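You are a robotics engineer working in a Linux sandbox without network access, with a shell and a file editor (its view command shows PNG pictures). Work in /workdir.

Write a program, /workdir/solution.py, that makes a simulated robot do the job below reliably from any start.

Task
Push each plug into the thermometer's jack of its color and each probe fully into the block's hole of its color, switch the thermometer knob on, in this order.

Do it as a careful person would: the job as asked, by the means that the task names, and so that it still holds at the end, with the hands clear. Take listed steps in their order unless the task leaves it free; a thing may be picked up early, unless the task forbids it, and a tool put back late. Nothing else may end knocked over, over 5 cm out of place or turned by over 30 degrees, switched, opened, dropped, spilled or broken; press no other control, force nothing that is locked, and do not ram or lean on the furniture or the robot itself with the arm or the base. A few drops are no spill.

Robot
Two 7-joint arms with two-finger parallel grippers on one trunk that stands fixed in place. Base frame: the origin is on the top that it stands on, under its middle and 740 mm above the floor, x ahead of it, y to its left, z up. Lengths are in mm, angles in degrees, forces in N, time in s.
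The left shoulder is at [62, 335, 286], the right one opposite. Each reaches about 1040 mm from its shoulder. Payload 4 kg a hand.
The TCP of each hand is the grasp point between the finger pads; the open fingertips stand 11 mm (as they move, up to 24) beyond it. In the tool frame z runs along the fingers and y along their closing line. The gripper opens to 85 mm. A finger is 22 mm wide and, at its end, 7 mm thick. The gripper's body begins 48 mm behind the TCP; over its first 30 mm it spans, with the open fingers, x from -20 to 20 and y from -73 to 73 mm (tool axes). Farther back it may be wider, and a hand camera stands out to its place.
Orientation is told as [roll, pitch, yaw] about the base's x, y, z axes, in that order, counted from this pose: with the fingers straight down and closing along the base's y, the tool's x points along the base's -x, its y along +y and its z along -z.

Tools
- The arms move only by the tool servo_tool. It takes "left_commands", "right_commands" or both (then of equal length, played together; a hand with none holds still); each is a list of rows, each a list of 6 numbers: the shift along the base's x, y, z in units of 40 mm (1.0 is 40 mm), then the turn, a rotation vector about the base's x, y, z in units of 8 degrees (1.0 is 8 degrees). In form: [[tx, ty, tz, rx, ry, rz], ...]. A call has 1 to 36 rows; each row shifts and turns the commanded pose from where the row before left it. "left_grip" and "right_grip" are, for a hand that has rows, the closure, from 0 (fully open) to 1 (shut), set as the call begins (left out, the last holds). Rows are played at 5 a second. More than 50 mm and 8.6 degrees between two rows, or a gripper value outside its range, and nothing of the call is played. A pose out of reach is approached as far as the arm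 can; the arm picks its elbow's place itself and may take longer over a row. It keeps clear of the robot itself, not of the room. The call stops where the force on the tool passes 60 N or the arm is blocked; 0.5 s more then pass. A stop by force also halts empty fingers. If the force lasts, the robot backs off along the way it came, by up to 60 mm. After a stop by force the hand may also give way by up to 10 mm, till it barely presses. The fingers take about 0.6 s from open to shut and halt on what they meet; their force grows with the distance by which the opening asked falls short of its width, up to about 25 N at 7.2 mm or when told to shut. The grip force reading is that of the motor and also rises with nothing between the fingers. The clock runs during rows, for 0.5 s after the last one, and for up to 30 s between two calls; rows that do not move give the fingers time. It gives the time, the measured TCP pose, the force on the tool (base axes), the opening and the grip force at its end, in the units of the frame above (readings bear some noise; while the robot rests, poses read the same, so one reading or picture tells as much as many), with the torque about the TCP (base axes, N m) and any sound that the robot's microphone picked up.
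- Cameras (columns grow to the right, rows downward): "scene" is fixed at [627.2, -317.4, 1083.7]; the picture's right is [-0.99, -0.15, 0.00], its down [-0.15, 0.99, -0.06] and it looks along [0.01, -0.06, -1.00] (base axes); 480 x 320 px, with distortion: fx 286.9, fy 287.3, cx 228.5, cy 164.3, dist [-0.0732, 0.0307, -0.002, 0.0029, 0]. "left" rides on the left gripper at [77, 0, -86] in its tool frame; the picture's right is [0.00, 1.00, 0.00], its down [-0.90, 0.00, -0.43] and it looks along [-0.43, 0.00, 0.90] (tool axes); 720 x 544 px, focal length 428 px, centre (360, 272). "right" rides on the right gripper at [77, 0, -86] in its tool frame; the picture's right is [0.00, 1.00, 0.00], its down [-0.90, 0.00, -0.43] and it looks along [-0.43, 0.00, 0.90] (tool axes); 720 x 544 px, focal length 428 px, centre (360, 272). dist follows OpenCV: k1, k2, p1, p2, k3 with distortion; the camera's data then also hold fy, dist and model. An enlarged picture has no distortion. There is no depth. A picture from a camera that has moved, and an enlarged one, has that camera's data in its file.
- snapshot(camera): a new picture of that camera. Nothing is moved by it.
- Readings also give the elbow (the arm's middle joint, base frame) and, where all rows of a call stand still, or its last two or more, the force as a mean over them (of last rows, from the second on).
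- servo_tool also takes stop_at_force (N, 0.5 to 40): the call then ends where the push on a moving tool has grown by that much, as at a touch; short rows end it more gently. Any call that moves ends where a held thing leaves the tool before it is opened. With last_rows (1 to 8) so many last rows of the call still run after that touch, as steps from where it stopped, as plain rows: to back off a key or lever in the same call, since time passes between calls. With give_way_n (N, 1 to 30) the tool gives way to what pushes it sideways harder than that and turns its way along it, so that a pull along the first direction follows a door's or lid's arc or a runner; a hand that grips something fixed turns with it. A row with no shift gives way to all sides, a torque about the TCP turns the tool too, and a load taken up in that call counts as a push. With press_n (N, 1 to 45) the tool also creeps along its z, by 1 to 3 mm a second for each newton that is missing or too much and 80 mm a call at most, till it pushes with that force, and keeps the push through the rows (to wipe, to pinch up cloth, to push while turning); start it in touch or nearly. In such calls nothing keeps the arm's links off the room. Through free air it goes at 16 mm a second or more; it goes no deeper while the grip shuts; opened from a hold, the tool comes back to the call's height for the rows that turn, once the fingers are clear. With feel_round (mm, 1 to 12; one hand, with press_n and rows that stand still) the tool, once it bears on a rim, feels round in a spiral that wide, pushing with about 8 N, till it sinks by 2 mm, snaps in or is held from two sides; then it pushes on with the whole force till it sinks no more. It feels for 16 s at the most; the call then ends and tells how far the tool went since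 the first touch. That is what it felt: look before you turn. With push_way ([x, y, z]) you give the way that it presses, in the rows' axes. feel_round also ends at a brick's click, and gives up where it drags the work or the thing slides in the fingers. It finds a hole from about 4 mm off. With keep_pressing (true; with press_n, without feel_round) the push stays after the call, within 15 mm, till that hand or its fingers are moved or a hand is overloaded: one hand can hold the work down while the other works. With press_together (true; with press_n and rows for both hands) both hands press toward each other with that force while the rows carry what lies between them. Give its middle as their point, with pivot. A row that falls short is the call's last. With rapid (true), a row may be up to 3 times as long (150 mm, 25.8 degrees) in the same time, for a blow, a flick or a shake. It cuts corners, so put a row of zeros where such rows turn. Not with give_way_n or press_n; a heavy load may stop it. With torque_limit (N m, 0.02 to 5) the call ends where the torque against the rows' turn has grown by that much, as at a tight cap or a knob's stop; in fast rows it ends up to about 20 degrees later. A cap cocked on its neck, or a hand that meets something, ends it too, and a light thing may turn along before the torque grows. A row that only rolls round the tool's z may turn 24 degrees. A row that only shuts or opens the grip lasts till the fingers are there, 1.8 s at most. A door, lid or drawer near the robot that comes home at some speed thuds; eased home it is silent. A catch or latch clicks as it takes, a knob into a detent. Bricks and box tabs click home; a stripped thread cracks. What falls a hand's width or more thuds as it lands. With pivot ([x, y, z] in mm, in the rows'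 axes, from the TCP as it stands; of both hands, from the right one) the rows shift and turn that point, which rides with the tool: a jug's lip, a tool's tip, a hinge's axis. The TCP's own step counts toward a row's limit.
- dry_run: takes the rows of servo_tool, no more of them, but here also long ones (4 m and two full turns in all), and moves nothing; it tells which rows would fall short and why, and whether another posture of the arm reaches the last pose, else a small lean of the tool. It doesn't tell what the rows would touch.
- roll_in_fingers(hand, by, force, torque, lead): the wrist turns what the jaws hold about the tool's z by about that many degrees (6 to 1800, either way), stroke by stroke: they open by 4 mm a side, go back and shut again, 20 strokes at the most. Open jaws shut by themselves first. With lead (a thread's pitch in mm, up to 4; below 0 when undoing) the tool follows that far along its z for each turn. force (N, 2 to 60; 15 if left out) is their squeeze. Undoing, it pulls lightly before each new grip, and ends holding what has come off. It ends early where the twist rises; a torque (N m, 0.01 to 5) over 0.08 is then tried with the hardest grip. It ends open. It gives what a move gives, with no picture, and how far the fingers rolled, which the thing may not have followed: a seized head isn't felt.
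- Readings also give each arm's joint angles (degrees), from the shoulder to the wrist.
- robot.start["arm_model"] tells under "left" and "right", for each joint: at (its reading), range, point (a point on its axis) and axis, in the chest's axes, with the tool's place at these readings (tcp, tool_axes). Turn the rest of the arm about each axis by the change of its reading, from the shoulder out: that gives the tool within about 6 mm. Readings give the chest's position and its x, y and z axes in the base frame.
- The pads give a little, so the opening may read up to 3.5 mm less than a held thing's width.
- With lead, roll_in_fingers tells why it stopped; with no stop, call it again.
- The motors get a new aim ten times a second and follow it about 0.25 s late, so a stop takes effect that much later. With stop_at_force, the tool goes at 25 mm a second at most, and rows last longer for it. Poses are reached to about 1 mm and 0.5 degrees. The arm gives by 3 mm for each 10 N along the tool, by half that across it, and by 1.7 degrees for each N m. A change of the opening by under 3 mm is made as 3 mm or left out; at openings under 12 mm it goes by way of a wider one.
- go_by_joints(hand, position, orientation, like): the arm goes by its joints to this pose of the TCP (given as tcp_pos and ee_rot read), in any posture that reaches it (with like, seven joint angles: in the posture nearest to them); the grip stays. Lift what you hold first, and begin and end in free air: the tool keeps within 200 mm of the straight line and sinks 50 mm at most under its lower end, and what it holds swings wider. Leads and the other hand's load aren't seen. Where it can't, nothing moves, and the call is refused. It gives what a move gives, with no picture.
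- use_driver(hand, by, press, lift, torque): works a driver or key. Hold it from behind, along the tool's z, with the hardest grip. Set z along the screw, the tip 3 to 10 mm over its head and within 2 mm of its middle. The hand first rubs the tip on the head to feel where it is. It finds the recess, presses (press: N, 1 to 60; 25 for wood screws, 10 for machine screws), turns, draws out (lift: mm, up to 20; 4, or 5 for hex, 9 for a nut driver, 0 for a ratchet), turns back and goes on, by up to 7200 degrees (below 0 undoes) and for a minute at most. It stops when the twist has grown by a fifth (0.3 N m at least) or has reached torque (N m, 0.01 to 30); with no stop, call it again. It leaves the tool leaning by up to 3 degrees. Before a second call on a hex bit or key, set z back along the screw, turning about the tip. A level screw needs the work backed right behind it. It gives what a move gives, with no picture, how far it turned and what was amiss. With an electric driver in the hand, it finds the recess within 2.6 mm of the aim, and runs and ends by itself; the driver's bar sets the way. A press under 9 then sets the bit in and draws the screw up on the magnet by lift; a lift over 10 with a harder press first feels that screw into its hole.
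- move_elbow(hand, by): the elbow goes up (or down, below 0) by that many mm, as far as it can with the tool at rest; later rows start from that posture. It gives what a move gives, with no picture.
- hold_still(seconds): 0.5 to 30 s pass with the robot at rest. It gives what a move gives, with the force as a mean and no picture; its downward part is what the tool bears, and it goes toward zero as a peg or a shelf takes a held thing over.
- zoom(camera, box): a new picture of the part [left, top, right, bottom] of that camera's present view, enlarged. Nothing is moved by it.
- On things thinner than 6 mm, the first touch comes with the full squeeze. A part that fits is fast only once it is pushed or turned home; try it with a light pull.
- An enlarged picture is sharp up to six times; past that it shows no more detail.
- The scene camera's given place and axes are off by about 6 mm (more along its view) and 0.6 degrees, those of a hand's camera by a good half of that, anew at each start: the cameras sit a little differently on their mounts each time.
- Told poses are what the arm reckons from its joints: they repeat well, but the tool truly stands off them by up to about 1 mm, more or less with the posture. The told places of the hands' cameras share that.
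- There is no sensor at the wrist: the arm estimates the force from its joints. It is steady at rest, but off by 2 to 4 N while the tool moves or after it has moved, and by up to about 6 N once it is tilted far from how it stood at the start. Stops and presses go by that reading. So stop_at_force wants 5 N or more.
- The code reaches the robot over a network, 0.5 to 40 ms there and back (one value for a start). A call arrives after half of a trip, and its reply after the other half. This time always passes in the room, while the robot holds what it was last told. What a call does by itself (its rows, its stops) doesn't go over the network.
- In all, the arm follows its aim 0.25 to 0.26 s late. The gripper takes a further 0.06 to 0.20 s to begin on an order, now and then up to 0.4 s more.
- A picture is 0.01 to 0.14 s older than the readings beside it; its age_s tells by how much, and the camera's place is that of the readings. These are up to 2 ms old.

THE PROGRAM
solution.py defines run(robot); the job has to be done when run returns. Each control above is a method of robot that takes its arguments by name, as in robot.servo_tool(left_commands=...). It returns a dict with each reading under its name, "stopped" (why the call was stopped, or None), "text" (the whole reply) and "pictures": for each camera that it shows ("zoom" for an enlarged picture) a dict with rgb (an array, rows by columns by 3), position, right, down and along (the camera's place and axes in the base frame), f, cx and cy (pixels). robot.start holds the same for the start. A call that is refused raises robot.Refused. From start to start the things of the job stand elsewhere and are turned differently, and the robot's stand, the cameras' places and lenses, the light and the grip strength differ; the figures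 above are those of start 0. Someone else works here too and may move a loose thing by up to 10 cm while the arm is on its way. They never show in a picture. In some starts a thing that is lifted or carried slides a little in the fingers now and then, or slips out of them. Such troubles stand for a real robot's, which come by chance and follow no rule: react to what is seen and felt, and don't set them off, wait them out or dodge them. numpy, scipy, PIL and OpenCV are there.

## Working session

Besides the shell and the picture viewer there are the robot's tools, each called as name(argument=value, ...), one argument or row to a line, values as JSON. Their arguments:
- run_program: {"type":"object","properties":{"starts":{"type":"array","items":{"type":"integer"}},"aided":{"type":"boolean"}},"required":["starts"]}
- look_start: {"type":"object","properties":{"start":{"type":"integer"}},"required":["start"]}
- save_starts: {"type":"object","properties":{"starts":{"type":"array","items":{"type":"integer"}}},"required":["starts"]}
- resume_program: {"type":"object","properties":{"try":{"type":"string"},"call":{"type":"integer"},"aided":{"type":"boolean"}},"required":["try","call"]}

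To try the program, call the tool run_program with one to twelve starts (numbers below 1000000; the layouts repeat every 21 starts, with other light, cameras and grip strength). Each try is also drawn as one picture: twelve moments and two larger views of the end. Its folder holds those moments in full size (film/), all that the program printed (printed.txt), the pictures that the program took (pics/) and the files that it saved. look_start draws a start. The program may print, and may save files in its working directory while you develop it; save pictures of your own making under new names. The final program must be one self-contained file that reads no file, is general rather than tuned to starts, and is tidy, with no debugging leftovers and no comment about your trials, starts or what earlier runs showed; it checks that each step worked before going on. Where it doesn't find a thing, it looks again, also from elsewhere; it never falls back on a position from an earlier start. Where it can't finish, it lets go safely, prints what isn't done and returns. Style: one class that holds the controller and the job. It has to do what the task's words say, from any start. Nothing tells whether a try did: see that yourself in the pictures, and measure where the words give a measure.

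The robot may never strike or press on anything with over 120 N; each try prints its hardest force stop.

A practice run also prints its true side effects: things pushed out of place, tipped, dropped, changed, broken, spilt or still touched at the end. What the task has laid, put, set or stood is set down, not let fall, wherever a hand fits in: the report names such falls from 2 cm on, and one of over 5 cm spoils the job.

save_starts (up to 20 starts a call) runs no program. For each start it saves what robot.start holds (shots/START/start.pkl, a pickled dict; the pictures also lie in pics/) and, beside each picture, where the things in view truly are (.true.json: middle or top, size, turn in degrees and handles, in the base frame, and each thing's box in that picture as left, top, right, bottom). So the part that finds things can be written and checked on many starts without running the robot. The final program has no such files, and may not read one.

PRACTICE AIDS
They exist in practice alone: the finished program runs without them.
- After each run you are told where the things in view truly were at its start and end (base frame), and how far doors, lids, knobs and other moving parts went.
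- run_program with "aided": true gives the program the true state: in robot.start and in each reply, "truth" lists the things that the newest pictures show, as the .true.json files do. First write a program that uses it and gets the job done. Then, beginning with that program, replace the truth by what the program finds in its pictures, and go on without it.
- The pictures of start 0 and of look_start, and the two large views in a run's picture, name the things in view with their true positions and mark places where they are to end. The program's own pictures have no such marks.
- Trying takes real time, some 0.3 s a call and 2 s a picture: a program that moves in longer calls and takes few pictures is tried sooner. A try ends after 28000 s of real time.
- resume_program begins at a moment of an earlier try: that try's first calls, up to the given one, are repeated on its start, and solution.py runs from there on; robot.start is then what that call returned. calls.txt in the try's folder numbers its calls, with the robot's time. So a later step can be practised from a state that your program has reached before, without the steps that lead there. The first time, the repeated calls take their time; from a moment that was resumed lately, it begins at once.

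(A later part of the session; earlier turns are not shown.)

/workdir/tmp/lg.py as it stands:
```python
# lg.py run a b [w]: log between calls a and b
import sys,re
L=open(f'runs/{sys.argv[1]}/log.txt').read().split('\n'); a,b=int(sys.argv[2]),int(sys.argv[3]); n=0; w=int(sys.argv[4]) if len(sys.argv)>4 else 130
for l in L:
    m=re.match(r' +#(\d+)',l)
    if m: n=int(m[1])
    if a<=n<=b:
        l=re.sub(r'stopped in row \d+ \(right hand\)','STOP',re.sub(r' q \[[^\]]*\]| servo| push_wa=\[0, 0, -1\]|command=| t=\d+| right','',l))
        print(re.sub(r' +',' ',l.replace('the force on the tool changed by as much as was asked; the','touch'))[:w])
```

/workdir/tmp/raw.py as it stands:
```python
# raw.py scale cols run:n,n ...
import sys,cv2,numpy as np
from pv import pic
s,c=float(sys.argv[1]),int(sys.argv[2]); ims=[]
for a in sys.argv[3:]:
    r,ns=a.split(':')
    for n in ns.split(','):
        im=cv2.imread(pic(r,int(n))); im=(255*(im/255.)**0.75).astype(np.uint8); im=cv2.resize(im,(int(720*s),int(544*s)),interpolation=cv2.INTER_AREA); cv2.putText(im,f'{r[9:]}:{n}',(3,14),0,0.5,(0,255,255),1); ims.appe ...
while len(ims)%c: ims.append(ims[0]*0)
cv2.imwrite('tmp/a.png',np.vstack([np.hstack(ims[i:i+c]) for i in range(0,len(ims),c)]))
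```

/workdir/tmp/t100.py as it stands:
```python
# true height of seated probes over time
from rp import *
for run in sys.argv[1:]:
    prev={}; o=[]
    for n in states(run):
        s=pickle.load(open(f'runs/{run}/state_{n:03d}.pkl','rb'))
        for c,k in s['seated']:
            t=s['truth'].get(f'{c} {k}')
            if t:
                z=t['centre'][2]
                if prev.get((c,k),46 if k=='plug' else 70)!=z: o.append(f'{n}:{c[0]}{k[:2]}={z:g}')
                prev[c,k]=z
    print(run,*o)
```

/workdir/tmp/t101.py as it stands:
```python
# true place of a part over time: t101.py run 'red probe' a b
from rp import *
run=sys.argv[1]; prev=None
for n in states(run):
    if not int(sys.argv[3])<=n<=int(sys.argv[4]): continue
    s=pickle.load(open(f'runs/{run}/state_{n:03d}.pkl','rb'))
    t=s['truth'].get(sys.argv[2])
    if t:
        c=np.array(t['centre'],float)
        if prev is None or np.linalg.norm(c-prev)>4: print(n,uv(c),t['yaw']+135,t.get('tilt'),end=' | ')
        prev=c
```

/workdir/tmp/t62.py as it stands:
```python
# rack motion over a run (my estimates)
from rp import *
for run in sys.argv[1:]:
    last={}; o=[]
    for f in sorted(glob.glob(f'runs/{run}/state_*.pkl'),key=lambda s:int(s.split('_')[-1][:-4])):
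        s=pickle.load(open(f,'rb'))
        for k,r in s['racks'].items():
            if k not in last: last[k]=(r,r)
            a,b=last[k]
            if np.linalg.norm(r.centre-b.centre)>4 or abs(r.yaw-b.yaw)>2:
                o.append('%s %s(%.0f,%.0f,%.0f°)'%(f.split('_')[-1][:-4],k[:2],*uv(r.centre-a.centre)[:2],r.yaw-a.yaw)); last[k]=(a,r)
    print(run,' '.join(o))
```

View /workdir/tmp/a.png

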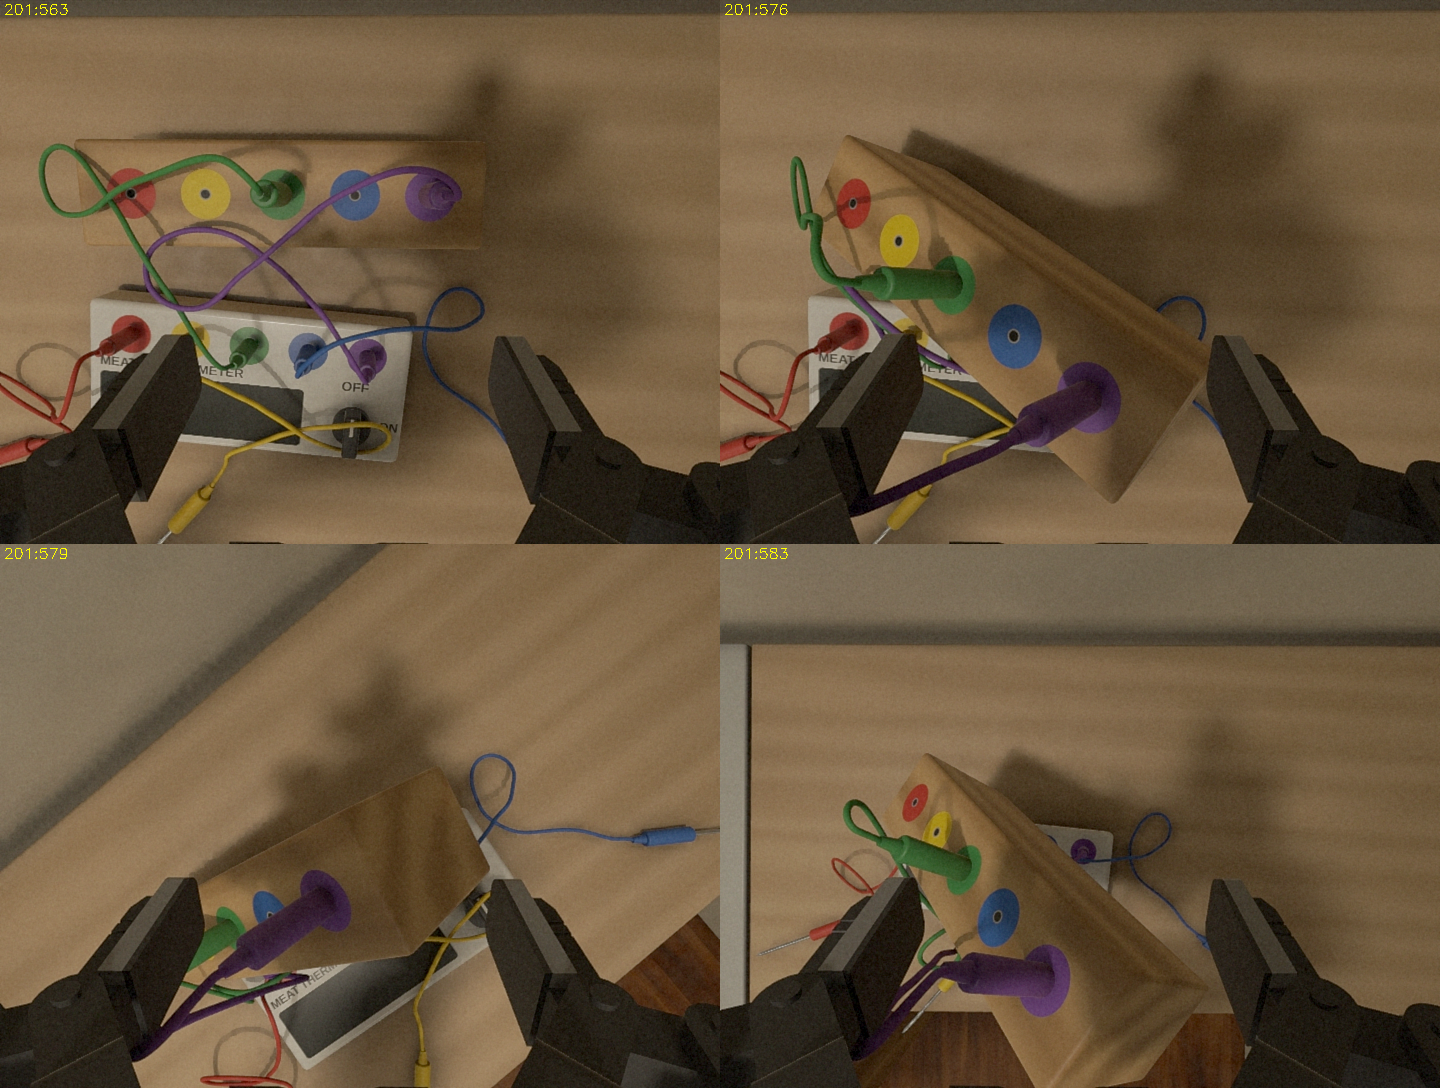

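```bash
cd /workdir && export PYTHONPATH=$PYTHONPATH:tmp && python tmp/ev2.py 050_start202 050_start212 && python tmp/t62.py 050_start202 050_start209 && python tmp/t100.py 050_start202
```

```text
050_start202 
21 purple plug 39 seat snap out=1 felt=0.5 
70 green plug 92 seat snap out=0.5 felt=0.3 
122 yellow plug 147 lay(764,62,15) 161 seat snap out=-1 felt=0.6 
190 red plug 214 lay(763,62,0) 232 seat snap out=-1.5 felt=0.5 
261 red probe park 281 lay(524,78,0) 
284 yellow probe park 291 examine 303 NUDGE 305 examine 317 NUDGE 330 lay(708,61,172) 
333 blue plug 353 lay(771,62,0) 371 seat snap out=0 felt=0.4 
401 blue probe park 421 lay(942,92,157) 424 check_row out=-1.5 out=-2 out=-0.5 out=-0.5 out=0.5 
427 green probe 443 seat arch-1 pt=0.1,-0.2 snap out=2.5 felt=3.0 out=2.5 felt=3.2 out=3 felt=2.9 out=1.5 504 draw_out out=27.5 out=28 532 draw_out pop out=42 552 draw_out 560 seat arch-1 572 brush pt=0.4,-0.3 snap out=-1 felt=0.5 
607 purple probe 632 lay(893,62,162) 646 seat arch-1 pt=0.4,0. snap out=-1 felt=0.5 
677 blue probe 681 turn(purple,80) 707 seat arch-1 pt=-0.4,-0.4 snap out=-1.5 felt=0.7 
740 yellow probe 758 seat arch-1 pt=0.7,-0.8 snap out=0 out=-0.5 felt=0.3 
802 red probe 821 seat arch-1 pt=0.3,-0.4 snap out=-1 out=-1 felt=0.3 867 check_row out=0 out=-0.5 out=-0.5 out=-1 out=1.5 871 check_row out=-2 out=-1 out=-1 out=1.5 out=1.5 874 switch 889 !! find_knob the knob's mark is not to be seen 889 switch 892 !! find_knob the knob's mark is not to be seen pop
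050_start212 
18 purple plug 40 lay(644,60,135) 54 seat snap out=2 felt=0.3 
82 green plug 106 seat snap out=-0.5 felt=0.1 
136 yellow plug 149 lift_clear 175 lay(862,110,85) 193 !! pick the fingers did not close on it alone 
193 yellow plug 210 !! pick the fingers did not close on it alone 
210 red plug 232 lay(724,60,15) 249 seat snap out=-1 felt=-0.0 
279 yellow plug 299 !! pick the fingers did not close on it alone 
299 yellow plug 317 !! pick the fingers did not close on it alone 
317 yellow plug 335 !! pick the fingers did not close on it alone 
335 yellow plug 355 !! pick the fingers did not close on it alone
050_start202 019 pl(8,2,1°) 019 pr(7,2,1°) 307 pl(-9,1,2°) 322 pl(-25,-1,3°)
050_start209 318 pl(-13,-4,3°) 844 pl(-48,-26,22°) 1002 pl(-47,-20,19°)
050_start202 466:gpr=74 477:gpr=73 521:gpr=98 549:gpr=113 599:gpr=70 889:bpl=47 889:bpr=91 895:bpr=80
```

```bash
cd /workdir && export PYTHONPATH=$PYTHONPATH:tmp && python tmp/ev2.py 050_start204 050_start209 050_start207 | cut -c1-400
```

```text
050_start204 
21 purple plug 40 seat snap out=1.5 felt=0.0 
70 green plug 92 seat snap out=0 felt=0.3 
120 yellow plug 131 lift_clear 156 lay(874,188,82) 175 lay(760,60,15) 189 seat feel snap out=1.5 felt=-0.2 
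218 red plug 231 lift_clear 254 lay(957,327,26) 273 !! pick the fingers did not close on it alone 
273 red plug 292 !! pick the fingers did not close on it alone 
292 red plug 312 lay(760,50,45) 327 seat feel 337 < enter False 337 draw_out feel 350 < enter False 350 draw_out 363 brush feel 376 < enter False 376 draw_out 388 brush feel 400 < enter False 400 draw_out 402 !! seat it does not go into its socket 402 !! lay_down there is no free spot to lay it down 
405 red plug thud 423 seat snap out=-1.5 out=0 felt=0.3 
462 red probe park 483 lay(456,98,36) 
486 yellow probe park 504 lay(485,77,37) 
507 blue plug 561 tow 561 lift_clear 651 tow 651 lift_clear 742 tow 742 lift_clear 832 tow 832 lift_clear 885 !! install it does not come to lie well 
885 blue plug 941 tow 941 lift_clear 1031 tow 1031 lift_clear 1123 tow 1123 lift_clear 1212 tow 1212 lift_clear 1263 !! install it does not come to lie well 
1263 blue plug 1317 tow 1317 lift_clear 1407 tow 1407 lift_clear 1496 tow 1496 lift_clear 1586 tow 1586 lift_clear 1640 !! install it does not come to lie well 
1640 blue plug 1695 tow 1695 lift_clear 1785 tow 1785 lift_clear 1873 tow 1873 lift_clear 1965 tow 1965 lift_clear 2017 !! install it does not come to lie well 
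2017 blue plug 2071 tow 2071 lift_clear 2161 tow 2161 lift_clear 2253 tow 2253 lift_clear 2343 tow 2343 lift_clear 2395 !! install it does not come to lie well 
2395 blue plug 2450 tow 2450 lift_clear 2538 tow 2538 lift_clear 2629 tow 2629 lift_clear 2718 tow 2718 lift_clear 2770 !! install it does not come to lie well
050_start209 
18 purple plug 40 seat snap out=0 felt=0.2 
69 green plug 96 seat snap out=0.5 felt=0.5 
123 yellow plug 148 lay(767,62,-0) 162 seat feel 172 < enter False 172 draw_out snap out=0.5 felt=0.4 
201 red plug 225 lay(767,62,-0) 239 seat snap out=-2 felt=0.4 
271 red probe park 291 lay(500,69,18) 
294 yellow probe park 301 examine 313 NUDGE 326 lay(702,42,160) 
329 blue plug 349 lay(772,52,-0) 367 seat snap out=-0.5 felt=0.2 
399 blue probe park 419 lay(942,92,155) 422 check_row out=-1 out=-2 out=0.5 out=-2 out=0 
425 green probe 441 seat arch-1 pt=0.,0.3 snap out=0.5 felt=0.9 
476 purple probe 495 SNAG 495 lay(516,156,46) 510 SNAG 510 lay(514,158,46) 525 SNAG 525 lay(513,158,45) 542 lay(924,44,160) 556 seat arch-1 pt=0.1,-0.6 snap out=-0.5 felt=0.6 
588 blue probe 606 seat arch1 pt=-0.1,-0.4 snap out=-2 felt=0.5 
641 yellow probe 645 turn(green,80) 674 seat arch1 pt=None pt=None pt=None 705 < enter False 705 draw_out arch1 722 brush pt=None pt=None pt=None 749 < enter False 749 draw_out arch1 766 brush pt=None pt=None pt=None 793 < enter False 793 draw_out arch1 806 brush pt=None pt=None pt=None 832 < enter False 832 draw_out 833 !! seat it does not go into its socket 835 lay(452,111,20) 
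838 yellow probe 855 seat arch-1 pt=0.6,-1.5 snap out=0 out=-1 felt=0.3 
897 red probe 901 turn(yellow,80) 928 seat arch-1 pt=0.4,-0.9 snap out=0 out=-1.5 felt=-0.1 975 check_row out=-1 out=-1 out=0 out=-0.5 out=0.5 979 check_row out=-0.5 out=-0.5 out=0 out=0 out=0.5 982 switch
050_start207 
25 purple plug 44 seat snap out=0.5 felt=0.2 
74 green plug 97 lay(528,91,60) 113 seat feel snap out=1 felt=0.6 
145 yellow plug 170 lay(527,91,45) 185 seat feel snap out=-2 out=-1.5 felt=0.8 
223 red plug 246 lay(528,61,-15) 263 seat feel snap out=-2 out=-0.5 felt=0.4 
298 red probe park 317 lay(498,84,31) 
320 yellow probe park 338 lay(867,88,111) 
341 blue plug 361 lay(550,51,-15) 379 seat snap out=-1 felt=0.3 
410 blue probe park 433 lay(554,34,6) 436 check_row out=-1.5 out=-2 out=-1 out=-1.5 out=-0.5 
439 green probe 453 seat arch1 pt=-1.1,-0.8 snap out=0 felt=0.4 
487 purple probe 506 seat arch-1 pt=-0.2,-0.5 snap out=-1 felt=0.5 
540 blue probe 544 turn(purple,80) 556 turn(purple,80) 582 seat arch1 594 brush pt=-1.7,-6.8 pt=0.4,4.9 snap out=2 felt=2.6 out=2 felt=2.8 out=3.5 felt=1.7 out=1.5 663 draw_out out=23.5 684 draw_out pop out=43.5 705 draw_out 712 seat arch1 724 brush 736 brush pt=-0.5,-1.2 snap out=2.5 felt=2.7 out=1.5 felt=3.1 out=4 felt=3.0 out=1.5 803 draw_out out=26 825 draw_out pop out=43 845 draw_out 854 lay(
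920 yellow probe 938 seat arch1 pt=-0.6,-1.8 snap out=-0.5 out=-1.5 felt=0.3 
985 red probe 1003 seat arch-1 pt=0.3,-0.1 snap out=0 out=1 felt=0.3 1044 check_row out=-0.5 out=0.5 out=-1 out=-1.5 out=-1 1048 check_row out=-1 out=-1 out=-1 out=-1 out=0 1051 switch
```

```bash
cd /workdir && export PYTHONPATH=$PYTHONPATH:tmp && python tmp/lg.py 050_start202 867 900
```

```text
 #867 3 [615. 241.3 151.1] F [ 1. -0.7 1.9] w 27.6 
< push_on_end 0.31
> check_row (probe)
 #868 11 [613.3 195.4 234.8] F [0.6 1.8 0.7] w 27.6 
 #869 3 grip=0.0 [612.9 195.4 234.1] F [ 0. -0.3 0.6] w 85.2 
 #870 7 [700.3 166. 164.1] F [ 1.3 -1.5 0.4] w 85.2 
 #871 snapshot
< standing_out 0.00
< standing_out -0.50
< standing_out -0.50
< standing_out -1.00
< standing_out 1.50
> check_row (plug)
 #872 3 grip=0.0 [700.4 166. 164.1] F [ 1.3 -1.5 0.5] w 85.2 
 #873 10 [671.3 70.1 118.5] F [-0.8 -2. 0.3] w 85.2 
 #874 snapshot
< standing_out -2.00
< standing_out -1.00
< standing_out -1.00
< standing_out 1.50
< standing_out 1.50
> switch_on ()
 #875 3 grip=0.0 [671.5 70. 118.7] F [-0.8 -1.9 0.3] w 85.2 
 #876 13 [750.9 68.7 148.8] F [ 1.8 0.5 -0.9] w 85.2 
 #877 snapshot
< find_knob ([750.5 140.7 53. ],85)
 #878 3 grip=0.65 [750.9 68.5 149. ] F [ 1.7 0.6 -0.9] w 29.6 
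 #879 11 [751. 139.7 130. ] F [-0.4 1.6 -1.6] w 29.6 
 #880 3 [751.8 140.9 92.8] F [-0.3 0.3 0.2] w 29.6 
 #881 2 [750.7 141.1 92.6] F [-0.2 0.1 0.7] w 29.6 
 #882 8 stop_at=6 [750.3 141.1 70.1] F [-0.6 -0.4 -0.5] w 29.6 
 #883 4 grip=1.0 [750.9 140.9 70.4] F [0.1 0.9 0.1] w 10.8 
 #884 23 torque_=0.5 [751. 140.5 70.4] F [-2.7 0.1 -0.9] w 11.2 
 #885 3 grip=0.65 [751. 141.5 70.4] F [-2.1 0.5 -0.3] w 30.4 
 #886 4 [750. 141.2 140.2] F [-0.6 0.8 -2.1] w 30.4 
 #887 3 grip=0.0 [750.2 141.4 140.1] F [-0.9 0.3 -1.8] w 85.2 
 #888 20 [751.8 68.7 150.6] F [-0.6 -0.8 -0.8] w 85.2 
 #889 snapshot
!! find_knob the knob's mark is not to be seen
> switch_on ()
 #890 3 grip=0.0 [751.6 68.7 150.5] F [-0.6 -0.8 -0.8] w 85.2 
 #891 8 [751.2 68. 149.5] F [0.1 1.1 0.3] w 85.2 
 #892 snapshot
!! find_knob the knob's mark is not to be seen
> go_home ()
 #893 12 [679.8 197.7 326. ] F [-0.4 -1.6 -7.5] w 84.8 heard: pop
 #894 10 [670.5 142.8 215.5] F [-0.5 1.3 0.7] w 85.2 
 #895 snapshot
```

```bash
cd /workdir && export PYTHONPATH=$PYTHONPATH:tmp && python tmp/raw.py 1 2 050_start202:874,877,889,895
```

```text
(no output)
```

View /workdir/tmp/a.png

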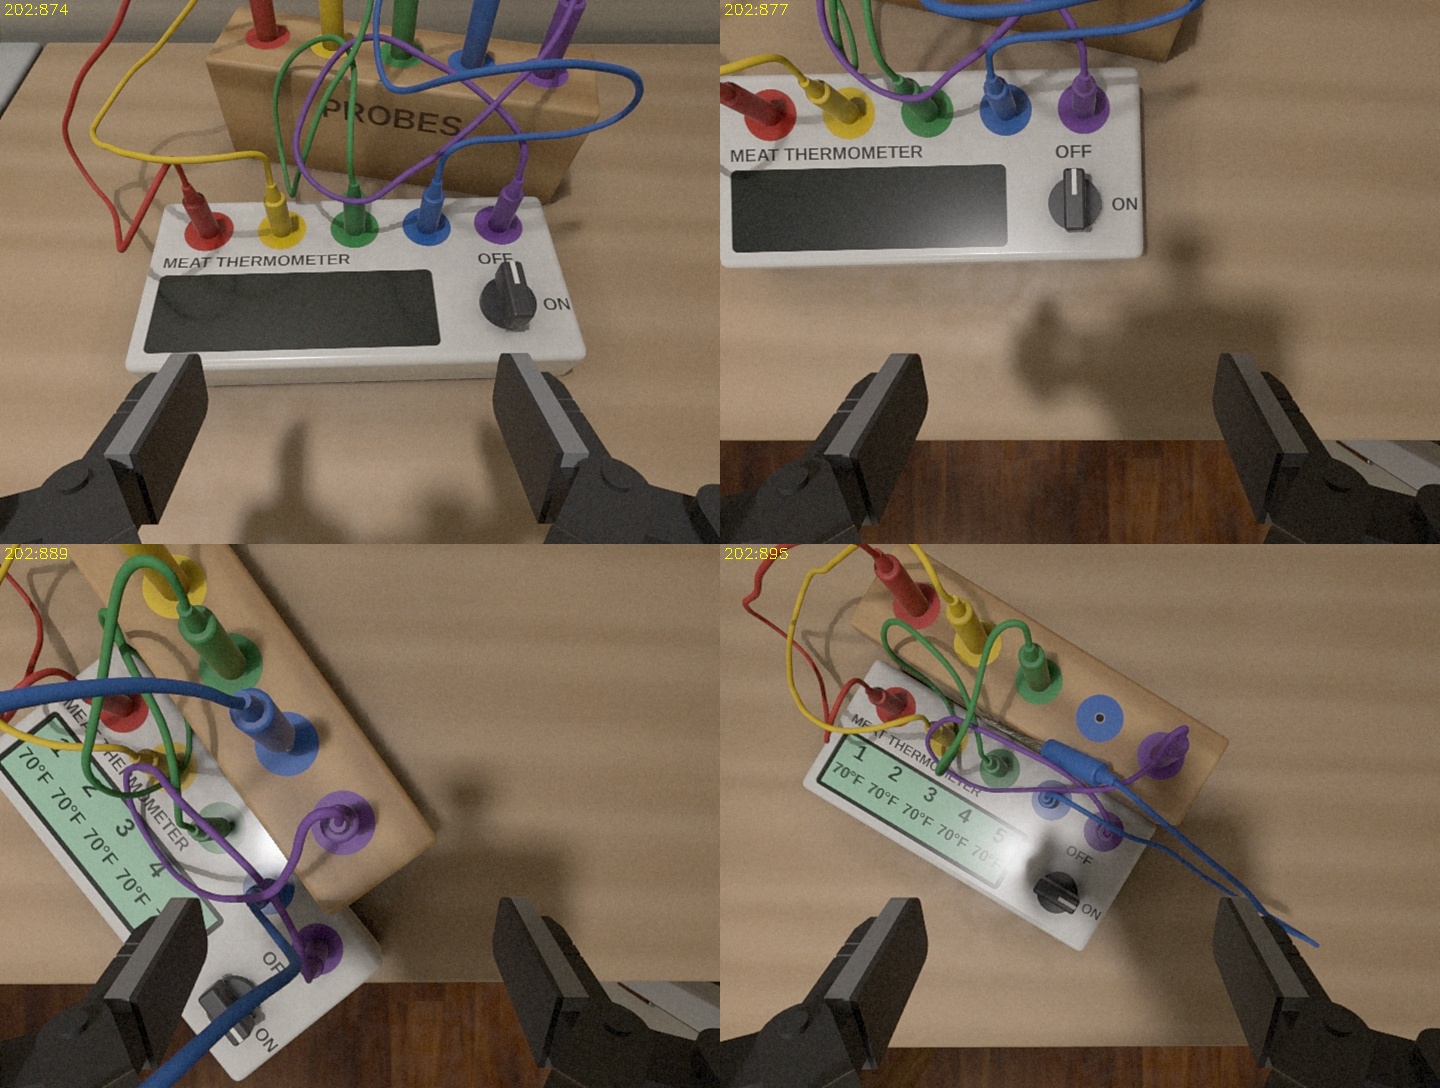

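```bash
cd /workdir && export PYTHONPATH=$PYTHONPATH:tmp && python tmp/lg.py 050_start212 136 212
```

```text
 #136 3 [717.3 144. 94.3] F [-0.6 2.9 3.7] w 26.8 
< push_on_end 0.17
> install ((yellow,plug))
> clear_socket ((yellow,plug))
 #137 11 [725.8 98.9 176.8] F [0.7 0.7 2. ] w 26.8 
 #138 3 grip=0.0 [725.4 99.3 176.9] F [0.3 1. 1.9] w 85.3 
> go_home ()
 #139 11 [687.8 188. 325.5] F [ 1.7 -1.3 2.2] w 85.3 
 #140 11 [662.6 152.5 169.8] F [0.8 0.7 1.1] w 85.3 
 #141 snapshot
< cords_near set()
< cords_near set()
 #142 3 grip=0.0 [662.8 152.5 170.1] F [1. 0.6 0.9] w 85.3 
> sweep (((yellow,plug)))
 #143 9 [614.1 89.7 346.5] F [0.7 2. 1.6] w 85.3 
 #144 snapshot
loose (<red plug c=[979.4 203.7 6. ] hd=110 sl=0 m=0.07>,<red probe c=[939.8 188. 7. ] hd=105 sl=0 m=0.06>,<yellow plug c=[896.6 1
> inspect ((yellow,plug))
> go_home ()
 #145 10 [687.6 188.9 324.6] F [ 1. -0.5 2.4] w 85.3 
 #146 12 [896.4 79.3 143.9] F [1.5 1.5 3.2] w 85.3 
 #147 snapshot
< inspect (<yellow plug c=[896.7 150.7 6. ] hd=93 sl=0 m=0.07>,<view 147>)
 truth [897.3 147.8 6. ] hd 93.0 tilt 90 err [-0.6 0.9 -0. ]
 #148 7 [890.2 178.7 223.8] F [0.9 0.5 0.2] w 85.3 
 #149 snapshot
< entangled True
> lift_clear (yellow)
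> sweep (((yellow,probe)),2)
 #150 12 [614.5 89.5 345.3] F [0.4 0.9 2. ] w 85.3 
 #151 snapshot
> go_home ()
 #152 10 [688.1 188.4 326.8] F [ 1.1 -1.1 2.2] w 85.3 
 #153 10 [867.3 63.5 301.4] F [ 0.1 -0.4 3. ] w 85.3 
 #154 snapshot
loose (<red plug c=[979.5 204.3 6. ] hd=108 sl=0 m=0.05>,<red probe c=[940.3 188.5 7. ] hd=104 sl=0 m=0.05>,<yellow plug c=[897.1 
> inspect ((yellow,probe))
 #155 9 [852.5 80.8 144.5] F [ 0.8 -0.6 2.2] w 85.3 
 #156 snapshot
< inspect (<yellow probe c=[852.7 151. 7. ] hd=85 sl=0 m=0.06>,<view 156>)
 truth [849.9 120.2 7. ] hd 86.0 tilt 90 err [ 0.4 0.8 -0. ]
< choose_grip <grip -20 0 -35 r0 cost 17>
> hover (<yellow probe c=[852.7 151. 7. ] hd=85 sl=0 m=0.06>,<view 156>,<grip -20 0 -35 r0 cost 17>)
 #157 3 grip=0.47 [852.6 81. 144.9] F [ 0.9 -0.4 2.1] w 45.2 
 #158 7 [849. 112.4 81.8] F [ 0.6 -0.4 1.1] w 45.2 
 #159 snapshot
< hover <yellow probe c=[852.7 150.7 7. ] hd=85 sl=0 m=0.08>
 truth [849.9 120.2 7. ] hd 86.0 tilt 90 err [ 0.3 0.6 -0. ]
> pick (<yellow probe c=[852.7 150.7 7. ] hd=85 sl=0 m=0.08>,<grip -20 0 -35 r0 cost -1>)
 #160 3 grip=0.82 [848.9 112.4 81.8] F [ 0.7 -0.3 1.2] w 15.1 
 #161 3 [849.4 112.1 42.5] F [ 2.4 -0.4 2. ] w 15.1 
 #162 7 stop_at=6 [849.9 111.9 26.4] F [-0.6 -1. 5.6] w 15.1 
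 #163 4 grip=1.0 [850.1 112.4 26.3] F [-0.9 -0.4 6.1] w 3.9 
 #164 4 [848.9 111.9 68.7] F [1.8 0.4 1.8] w 3.9 
 #165 snapshot
< snagged False
 #166 27 [846. 189.9 575.1] F [2.1 0.9 4.5] w 3.9 
 #167 snapshot scene
 #168 13 [879.4 9.5 468.2] F [2.7 0.3 2.5] w 3.9 
 #169 snapshot scene
 #170 13 [878.4 160.5 337.7] F [ 1.1 -0.3 1.5] w 3.9 
 #171 snapshot scene
 #172 13 [879.4 259.9 154.1] F [ 3. -0. 4.] w 3.9 
 #173 snapshot scene
> lay_down (<generator object ThermometerJob.spots_beside at 0x7f4b25103ef0>)
 #174 19 [859.8 72.1 55.6] F [0.7 1.6 2.7] w 3.9 
 #175 snapshot scene
> let_go (<yellow probe c=[862.6 110.7 7. ] hd=85 sl=0>)
 #176 12 stop_at=6 [860.3 72.3 31.7] F [0.8 0.7 3.3] w 3.9 STOP: touch
 #177 3 grip=0.79 [859.7 72.3 31.5] F [0.6 0.6 2.5] w 17.9 
 #178 4 [858.1 61.7 104.2] F [ 1.8 1.1 -0.2] w 17.9 
> sweep (((yellow,plug)),2)
 #179 14 [614.5 91. 345.4] F [ 1.2 -0. 1. ] w 17.9 
 #180 snapshot
 #181 11 [867.8 64.1 303.1] F [0. 1. 0.7] w 17.9 
 #182 snapshot
loose (<red probe c=[891.3 268.5 7. ] hd=144 sl=-0 m=0.08>,<red plug c=[976.1 210.2 6. ] hd=119 sl=0 m=0.04>,<yellow plug c=[863.3
> inspect ((yellow,plug))
 #183 9 [862.2 -25.1 143.6] F [2.1 0.3 3. ] w 17.9 
 #184 snapshot
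< inspect (<yellow plug c=[863.9 45.6 6. ] hd=74 sl=0 m=0.07>,<view 184>)
 truth [862.7 42.4 6. ] hd 75.0 tilt 90 err [0.7 1.3 0. ]
< choose_grip <grip 33 20 6 r0 cost 36>
< choose_grip None
> hover (<yellow plug c=[863.9 45.6 6. ] hd=74 sl=0 m=0.07>,<view 184>,<grip 33 20 6 r0 cost 36>)
 #185 3 grip=0.47 [862.3 -25. 143.9] F [2.3 0.3 2.8] w 44.7 
 #186 14 [864.9 58.7 81. ] F [ 4.1 -0.8 -3.9] w 44.7 
 #187 snapshot
< hover <yellow plug c=[863.7 45.8 5.9] hd=75 sl=-0 m=0.19>
 truth [862.7 42.4 6. ] hd 75.0 tilt 90 err [ 0.5 1.5 -0.1]
> pick (<yellow plug c=[863.7 45.8 5.9] hd=75 sl=-0 m=0.19>,<grip 33 20 6 r0 cost -1>)
 #188 3 grip=0.63 [865.1 58.7 81.5] F [ 4. -0.6 -3.6] w 30.7 
 #189 3 [864.3 58.3 42.8] F [ 3.5 -0.6 -4.7] w 30.7 
 #190 7 stop_at=6 [864.6 58.5 25.8] F [ 4.2 -0.4 0.5] w 31.2 
 #191 4 grip=1.0 [864.9 59.2 26.3] F [3.8 0.5 1.5] w 15.6 
 #192 3 grip=0.63 [864.4 58.8 25.7] F [4.4 0.8 1.1] w 31.2 
 #193 3 [861.3 88.4 69.3] F [ 4.1 -0.1 -4.4] w 31.2 
!! pick the fingers did not close on it alone
> install ((yellow,plug))
> clear_socket ((yellow,plug))
 #194 3 grip=0.0 [861.1 88.5 69.8] F [ 4.1 -0.1 -4.3] w 85.3 
 #195 13 [662.7 151.9 171. ] F [ 0.6 -0.8 0.4] w 85.3 
 #196 snapshot
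< cords_near set()
< cords_near set()
 #197 3 grip=0.0 [662.8 151.8 170.6] F [ 0.9 -0.7 0.6] w 85.3 
> sweep (((yellow,plug)))
 #198 9 [613.8 90.4 346. ] F [0.1 0.1 1.8] w 85.3 
 #199 snapshot
loose (<red probe c=[891.3 267.8 7. ] hd=144 sl=0 m=0.07>,<red plug c=[976. 209.5 6. ] hd=120 sl=0 m=0.06>,<yellow probe c=[861.4 
< entangled False
> inspect ((yellow,plug))
 #200 13 [866.7 -26.2 144.7] F [0.9 0.9 4.4] w 85.3 
 #201 snapshot
< inspect (<yellow plug c=[866.7 45.5 6. ] hd=89 sl=0 m=0.08>,<view 201>)
 truth [866.9 41. 6. ] hd 90.0 tilt 90 err [-0.2 2.5 0. ]
< choose_grip <grip 28 0 3 r0 cost 99>
< choose_grip <grip 0 0 -6 r0 cost 26>
> hover (<yellow plug c=[866.7 45.5 6. ] hd=89 sl=0 m=0.08>,<view 201>,<grip 0 0 -6 r0 cost 26>)
 #202 3 grip=0.47 [866.6 -27. 143.7] F [0.3 0. 3.3] w 45.2 
 #203 10 [867. 39.4 80. ] F [ 2.3 -0.1 -1. ] w 45.2 
 #204 snapshot
< hover <yellow plug c=[867.2 45. 6. ] hd=89 sl=0 m=0.13>
 truth [866.9 41. 6. ] hd 90.0 tilt 90 err [0.2 2. 0. ]
> pick (<yellow plug c=[867.2 45. 6. ] hd=89 sl=0 m=0.13>,<grip 0 0 -6 r0 cost -1>)
 #205 3 grip=0.73 [867. 39.4 80.3] F [ 2.2 -0. -0.9] w 23.1 
 #206 3 [866.6 39. 40.4] F [1.3 0.7 0.2] w 23.1 
 #207 7 stop_at=6 [867.3 38.9 23.9] F [0.9 0.6 4.2] w 23.1 
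 #208 4 grip=1.0 [866.3 39.4 24.5] F [-0.6 0.3 5. ] w 15.6 
 #209 3 grip=0.73 [866.2 39.2 24.4] F [0.3 0.8 0.1] w 23.1 
 #210 3 [866.6 39.3 76.6] F [ 2.8 -0.6 -1.8] w 23.1 
!! pick the fingers did not close on it alone
> install ((red,plug))
> clear_socket ((red,plug))
 #211 3 grip=0.0 [866.7 39.4 76.6] F [ 3.1 -0.6 -1.5] w 85.3 
 #212 13 [619.6 150.8 170.4] F [2.3 1.1 0.6] w 85.3 
```

```bash
cd /workdir && export PYTHONPATH=$PYTHONPATH:tmp && python tmp/raw.py 1 2 050_start212:184,187,204,182
```

```text
(no output)
```

View /workdir/tmp/a.png

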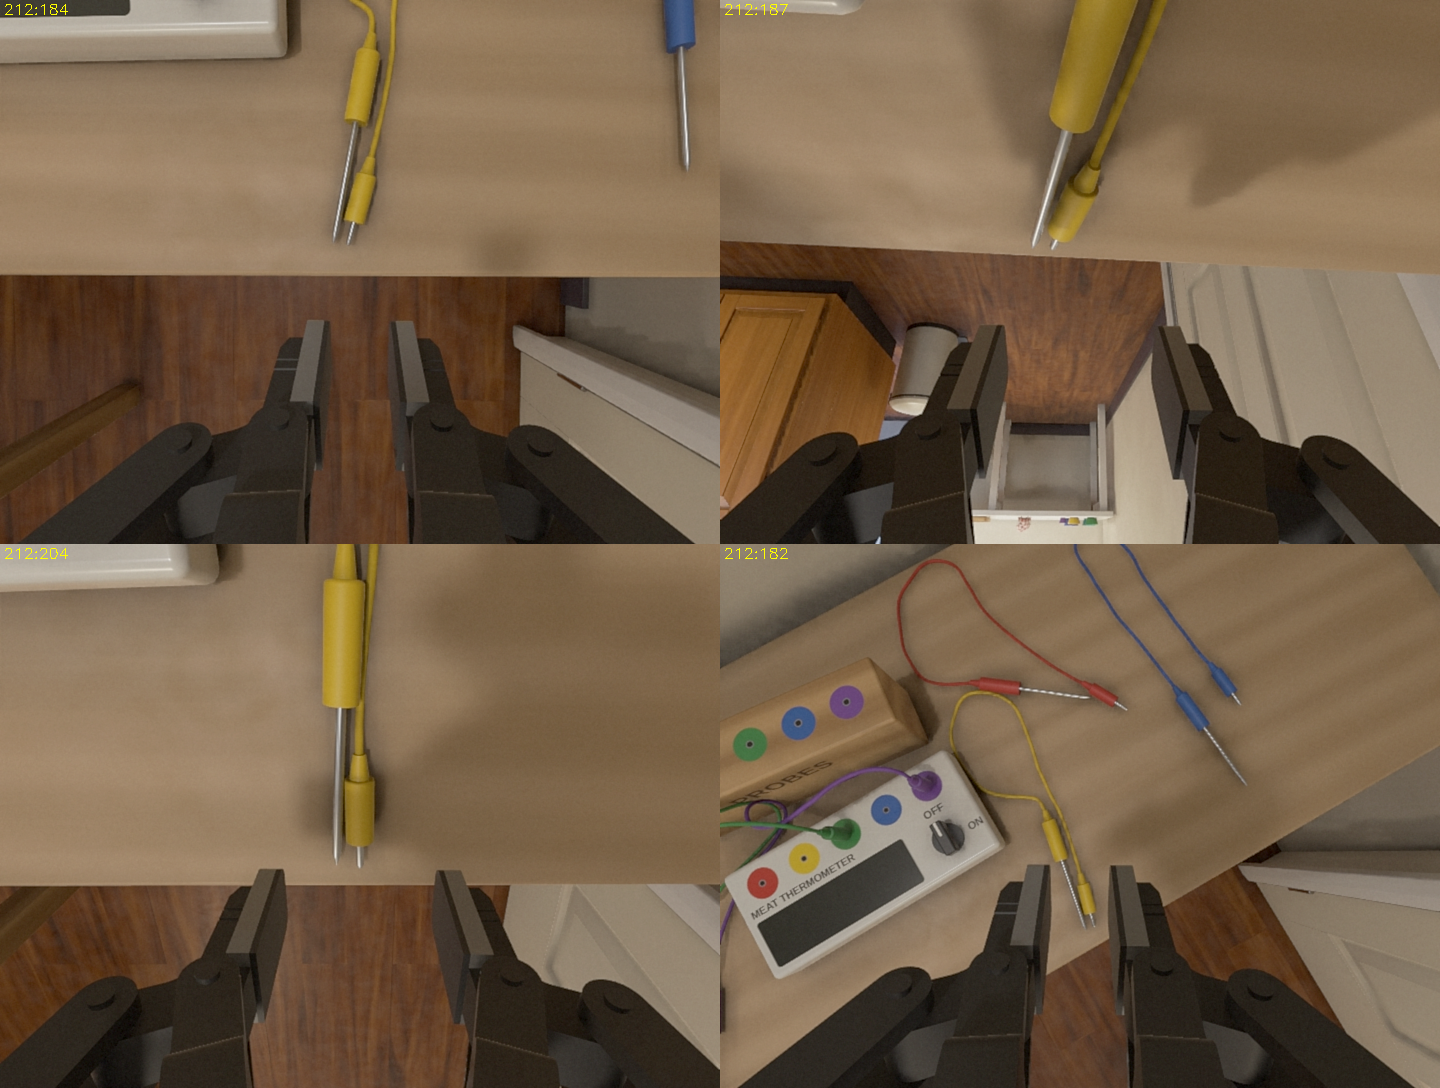

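```bash
cd /workdir && export PYTHONPATH=$PYTHONPATH:tmp && python tmp/lg.py 050_start204 504 660 | grep -v "^ #.*F \[" | cut -c1-330 | head -120
```

```text
> let_go (<yellow probe c=[485.6 77.8 7. ] hd=37 sl=0>)
> install ((blue,plug))
> clear_socket ((blue,plug))
 #510 snapshot
< cords_near set()
< cords_near set()
> sweep (((blue,plug)))
 #513 snapshot
 #515 snapshot
 #517 snapshot
 #519 snapshot
 #521 snapshot
 #523 snapshot
loose (<red probe c=[448.5 108.8 7. ] hd=44 sl=0 m=0.10>,<yellow probe c=[490.5 74.9 7. ] hd=32 sl=0 m=0.13>,<green probe c=[443.2
< entangled False
> inspect ((blue,plug))
> sweep (((blue,plug)))
 #525 snapshot
 #527 snapshot
 #529 snapshot
 #531 snapshot
 #533 snapshot
 #535 snapshot
loose (<red probe c=[448.4 108.9 7. ] hd=45 sl=0 m=0.08>,<yellow probe c=[490.3 75.1 7. ] hd=32 sl=0 m=0.13>,<green probe c=[443. 
> sweep (((blue,plug)))
 #537 snapshot
 #539 snapshot
 #541 snapshot
 #543 snapshot
> go_home ()
 #546 snapshot
 #548 snapshot
loose (<red probe c=[448.4 108.7 7. ] hd=45 sl=0 m=0.09>,<yellow probe c=[490.2 74.8 7. ] hd=32 sl=0 m=0.13>,<green probe c=[443. 
> sweep (((blue,plug)),3)
> go_home ()
 #551 snapshot
 #553 snapshot
 #555 snapshot
 #557 snapshot
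 #559 snapshot
 #561 snapshot
loose (<red probe c=[448.4 108.7 7. ] hd=45 sl=0 m=0.09>,<yellow probe c=[490.4 74.9 7. ] hd=32 sl=0 m=0.13>,<green probe c=[443.3
< inspect (None,None)
> tow ((blue,plug))
> lift_clear (blue)
> sweep (((blue,probe)),2)
 #563 snapshot
 #565 snapshot
 #567 snapshot
 #569 snapshot
 #571 snapshot
 #573 snapshot
loose (<red probe c=[448.3 108.6 7. ] hd=44 sl=0 m=0.10>,<yellow probe c=[490.5 74.8 7. ] hd=32 sl=0 m=0.13>,<green probe c=[443.4
> inspect ((blue,probe))
> sweep (((blue,probe)))
 #575 snapshot
> go_home ()
 #578 snapshot
 #580 snapshot
 #582 snapshot
> go_home ()
 #585 snapshot
 #587 snapshot
loose (<red probe c=[448.2 108.4 7. ] hd=45 sl=0 m=0.11>,<yellow probe c=[490.6 74.6 7. ] hd=32 sl=0 m=0.13>,<green probe c=[443.3
> sweep (((blue,probe)))
> go_home ()
 #590 snapshot
 #592 snapshot
 #594 snapshot
 #596 snapshot
 #598 snapshot
 #600 snapshot
loose (<red probe c=[448.4 108.7 7. ] hd=45 sl=0 m=0.10>,<yellow probe c=[490.6 74.9 7. ] hd=32 sl=-0 m=0.13>,<green probe c=[443.
> sweep (((blue,probe)),3)
 #602 snapshot
 #604 snapshot
 #606 snapshot
 #608 snapshot
> go_home ()
 #611 snapshot
 #613 snapshot
loose (<red probe c=[448.4 108.9 7. ] hd=45 sl=0 m=0.10>,<yellow probe c=[490.5 74.9 7. ] hd=32 sl=0 m=0.13>,<green probe c=[443.2
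< inspect (None,None)
> inspect ((blue,plug))
> sweep (((blue,plug)))
 #615 snapshot
 #617 snapshot
 #619 snapshot
 #621 snapshot
> go_home ()
 #624 snapshot
 #626 snapshot
loose (<red probe c=[448.2 108.7 7. ] hd=45 sl=0 m=0.10>,<yellow probe c=[490.3 74.7 7. ] hd=32 sl=0 m=0.13>,<green probe c=[443.1
> sweep (((blue,plug)))
> go_home ()
 #629 snapshot
 #631 snapshot
 #633 snapshot
 #635 snapshot
 #637 snapshot
 #639 snapshot
loose (<red probe c=[448.5 108.5 7. ] hd=45 sl=0 m=0.10>,<yellow probe c=[490.6 74.6 7. ] hd=32 sl=0 m=0.13>,<green probe c=[443.3
> sweep (((blue,plug)),3)
 #641 snapshot
 #643 snapshot
 #645 snapshot
 #647 snapshot
 #649 snapshot
 #651 snapshot
loose (<red probe c=[448.3 108.4 7. ] hd=44 sl=0 m=0.08>,<yellow probe c=[490.4 74.6 7. ] hd=32 sl=0 m=0.13>,<green probe c=[443.2
< inspect (None,None)
> tow ((blue,plug))
> lift_clear (blue)
> sweep (((blue,probe)),2)
 #653 snapshot
> go_home ()
 #656 snapshot
 #658 snapshot
 #660 snapshot
> go_home ()
```

```bash
cd /workdir && export PYTHONPATH=$PYTHONPATH:tmp && python tmp/raw.py 1 2 050_start204:515,521,402,406 && python tmp/t101.py 050_start204 'blue plug' 1 600 | cut -c1-300 | head -30; python tmp/lg.py 050_start204 400 410
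```

```text
3 [1100.3  198.     6. ] 101.0 90 | 311 [1117.9  204.4    6. ] 109.0 90 | 
 #400 3 press_n=10.9 feel_ro=4 [599.1 176.2 75.1] F [-0.6 -0. 10.1] w 12.1 
< enter False
> draw_out ()
 #401 2 [596.4 175.3 78.7] F [0.1 1.1 2.7] w 12.1 
 #402 7 [596.9 175.5 104.6] F [0.1 0.6 2.2] w 12.1 
< draw_out True
!! seat it does not go into its socket
> lay_down ()
!! lay_down there is no free spot to lay it down
 #403 35 stop_at=6 [596.9 175.4 75.4] F [-0.7 0.4 4.2] w 12.1 STOP: touch
 #404 3 grip=0.47 [596.9 175.4 75.4] F [-0.4 0.9 3.3] w 44.9 
 #405 4 [594.1 154.3 142.7] F [-0.6 0.6 2.1] w 44.9 
> install ((red,plug))
> clear_socket ((red,plug))
 #406 3 grip=0.0 [594. 154.7 142.3] F [-0.4 -0. 2.5] w 85.2 
> go_home ()
 #407 10 [685.1 190.4 325.6] F [ 0.1 -0.1 2. ] w 85.2 
 #408 11 [599.1 137.2 171. ] F [-0.1 0.4 2.2] w 85.2 
 #409 snapshot
< cords_near set()
< cords_near set()
 #410 3 grip=0.0 [599.3 137.2 171.2] F [-0. 0.5 2.1] w 85.2 
> sweep (((red,plug)))
```

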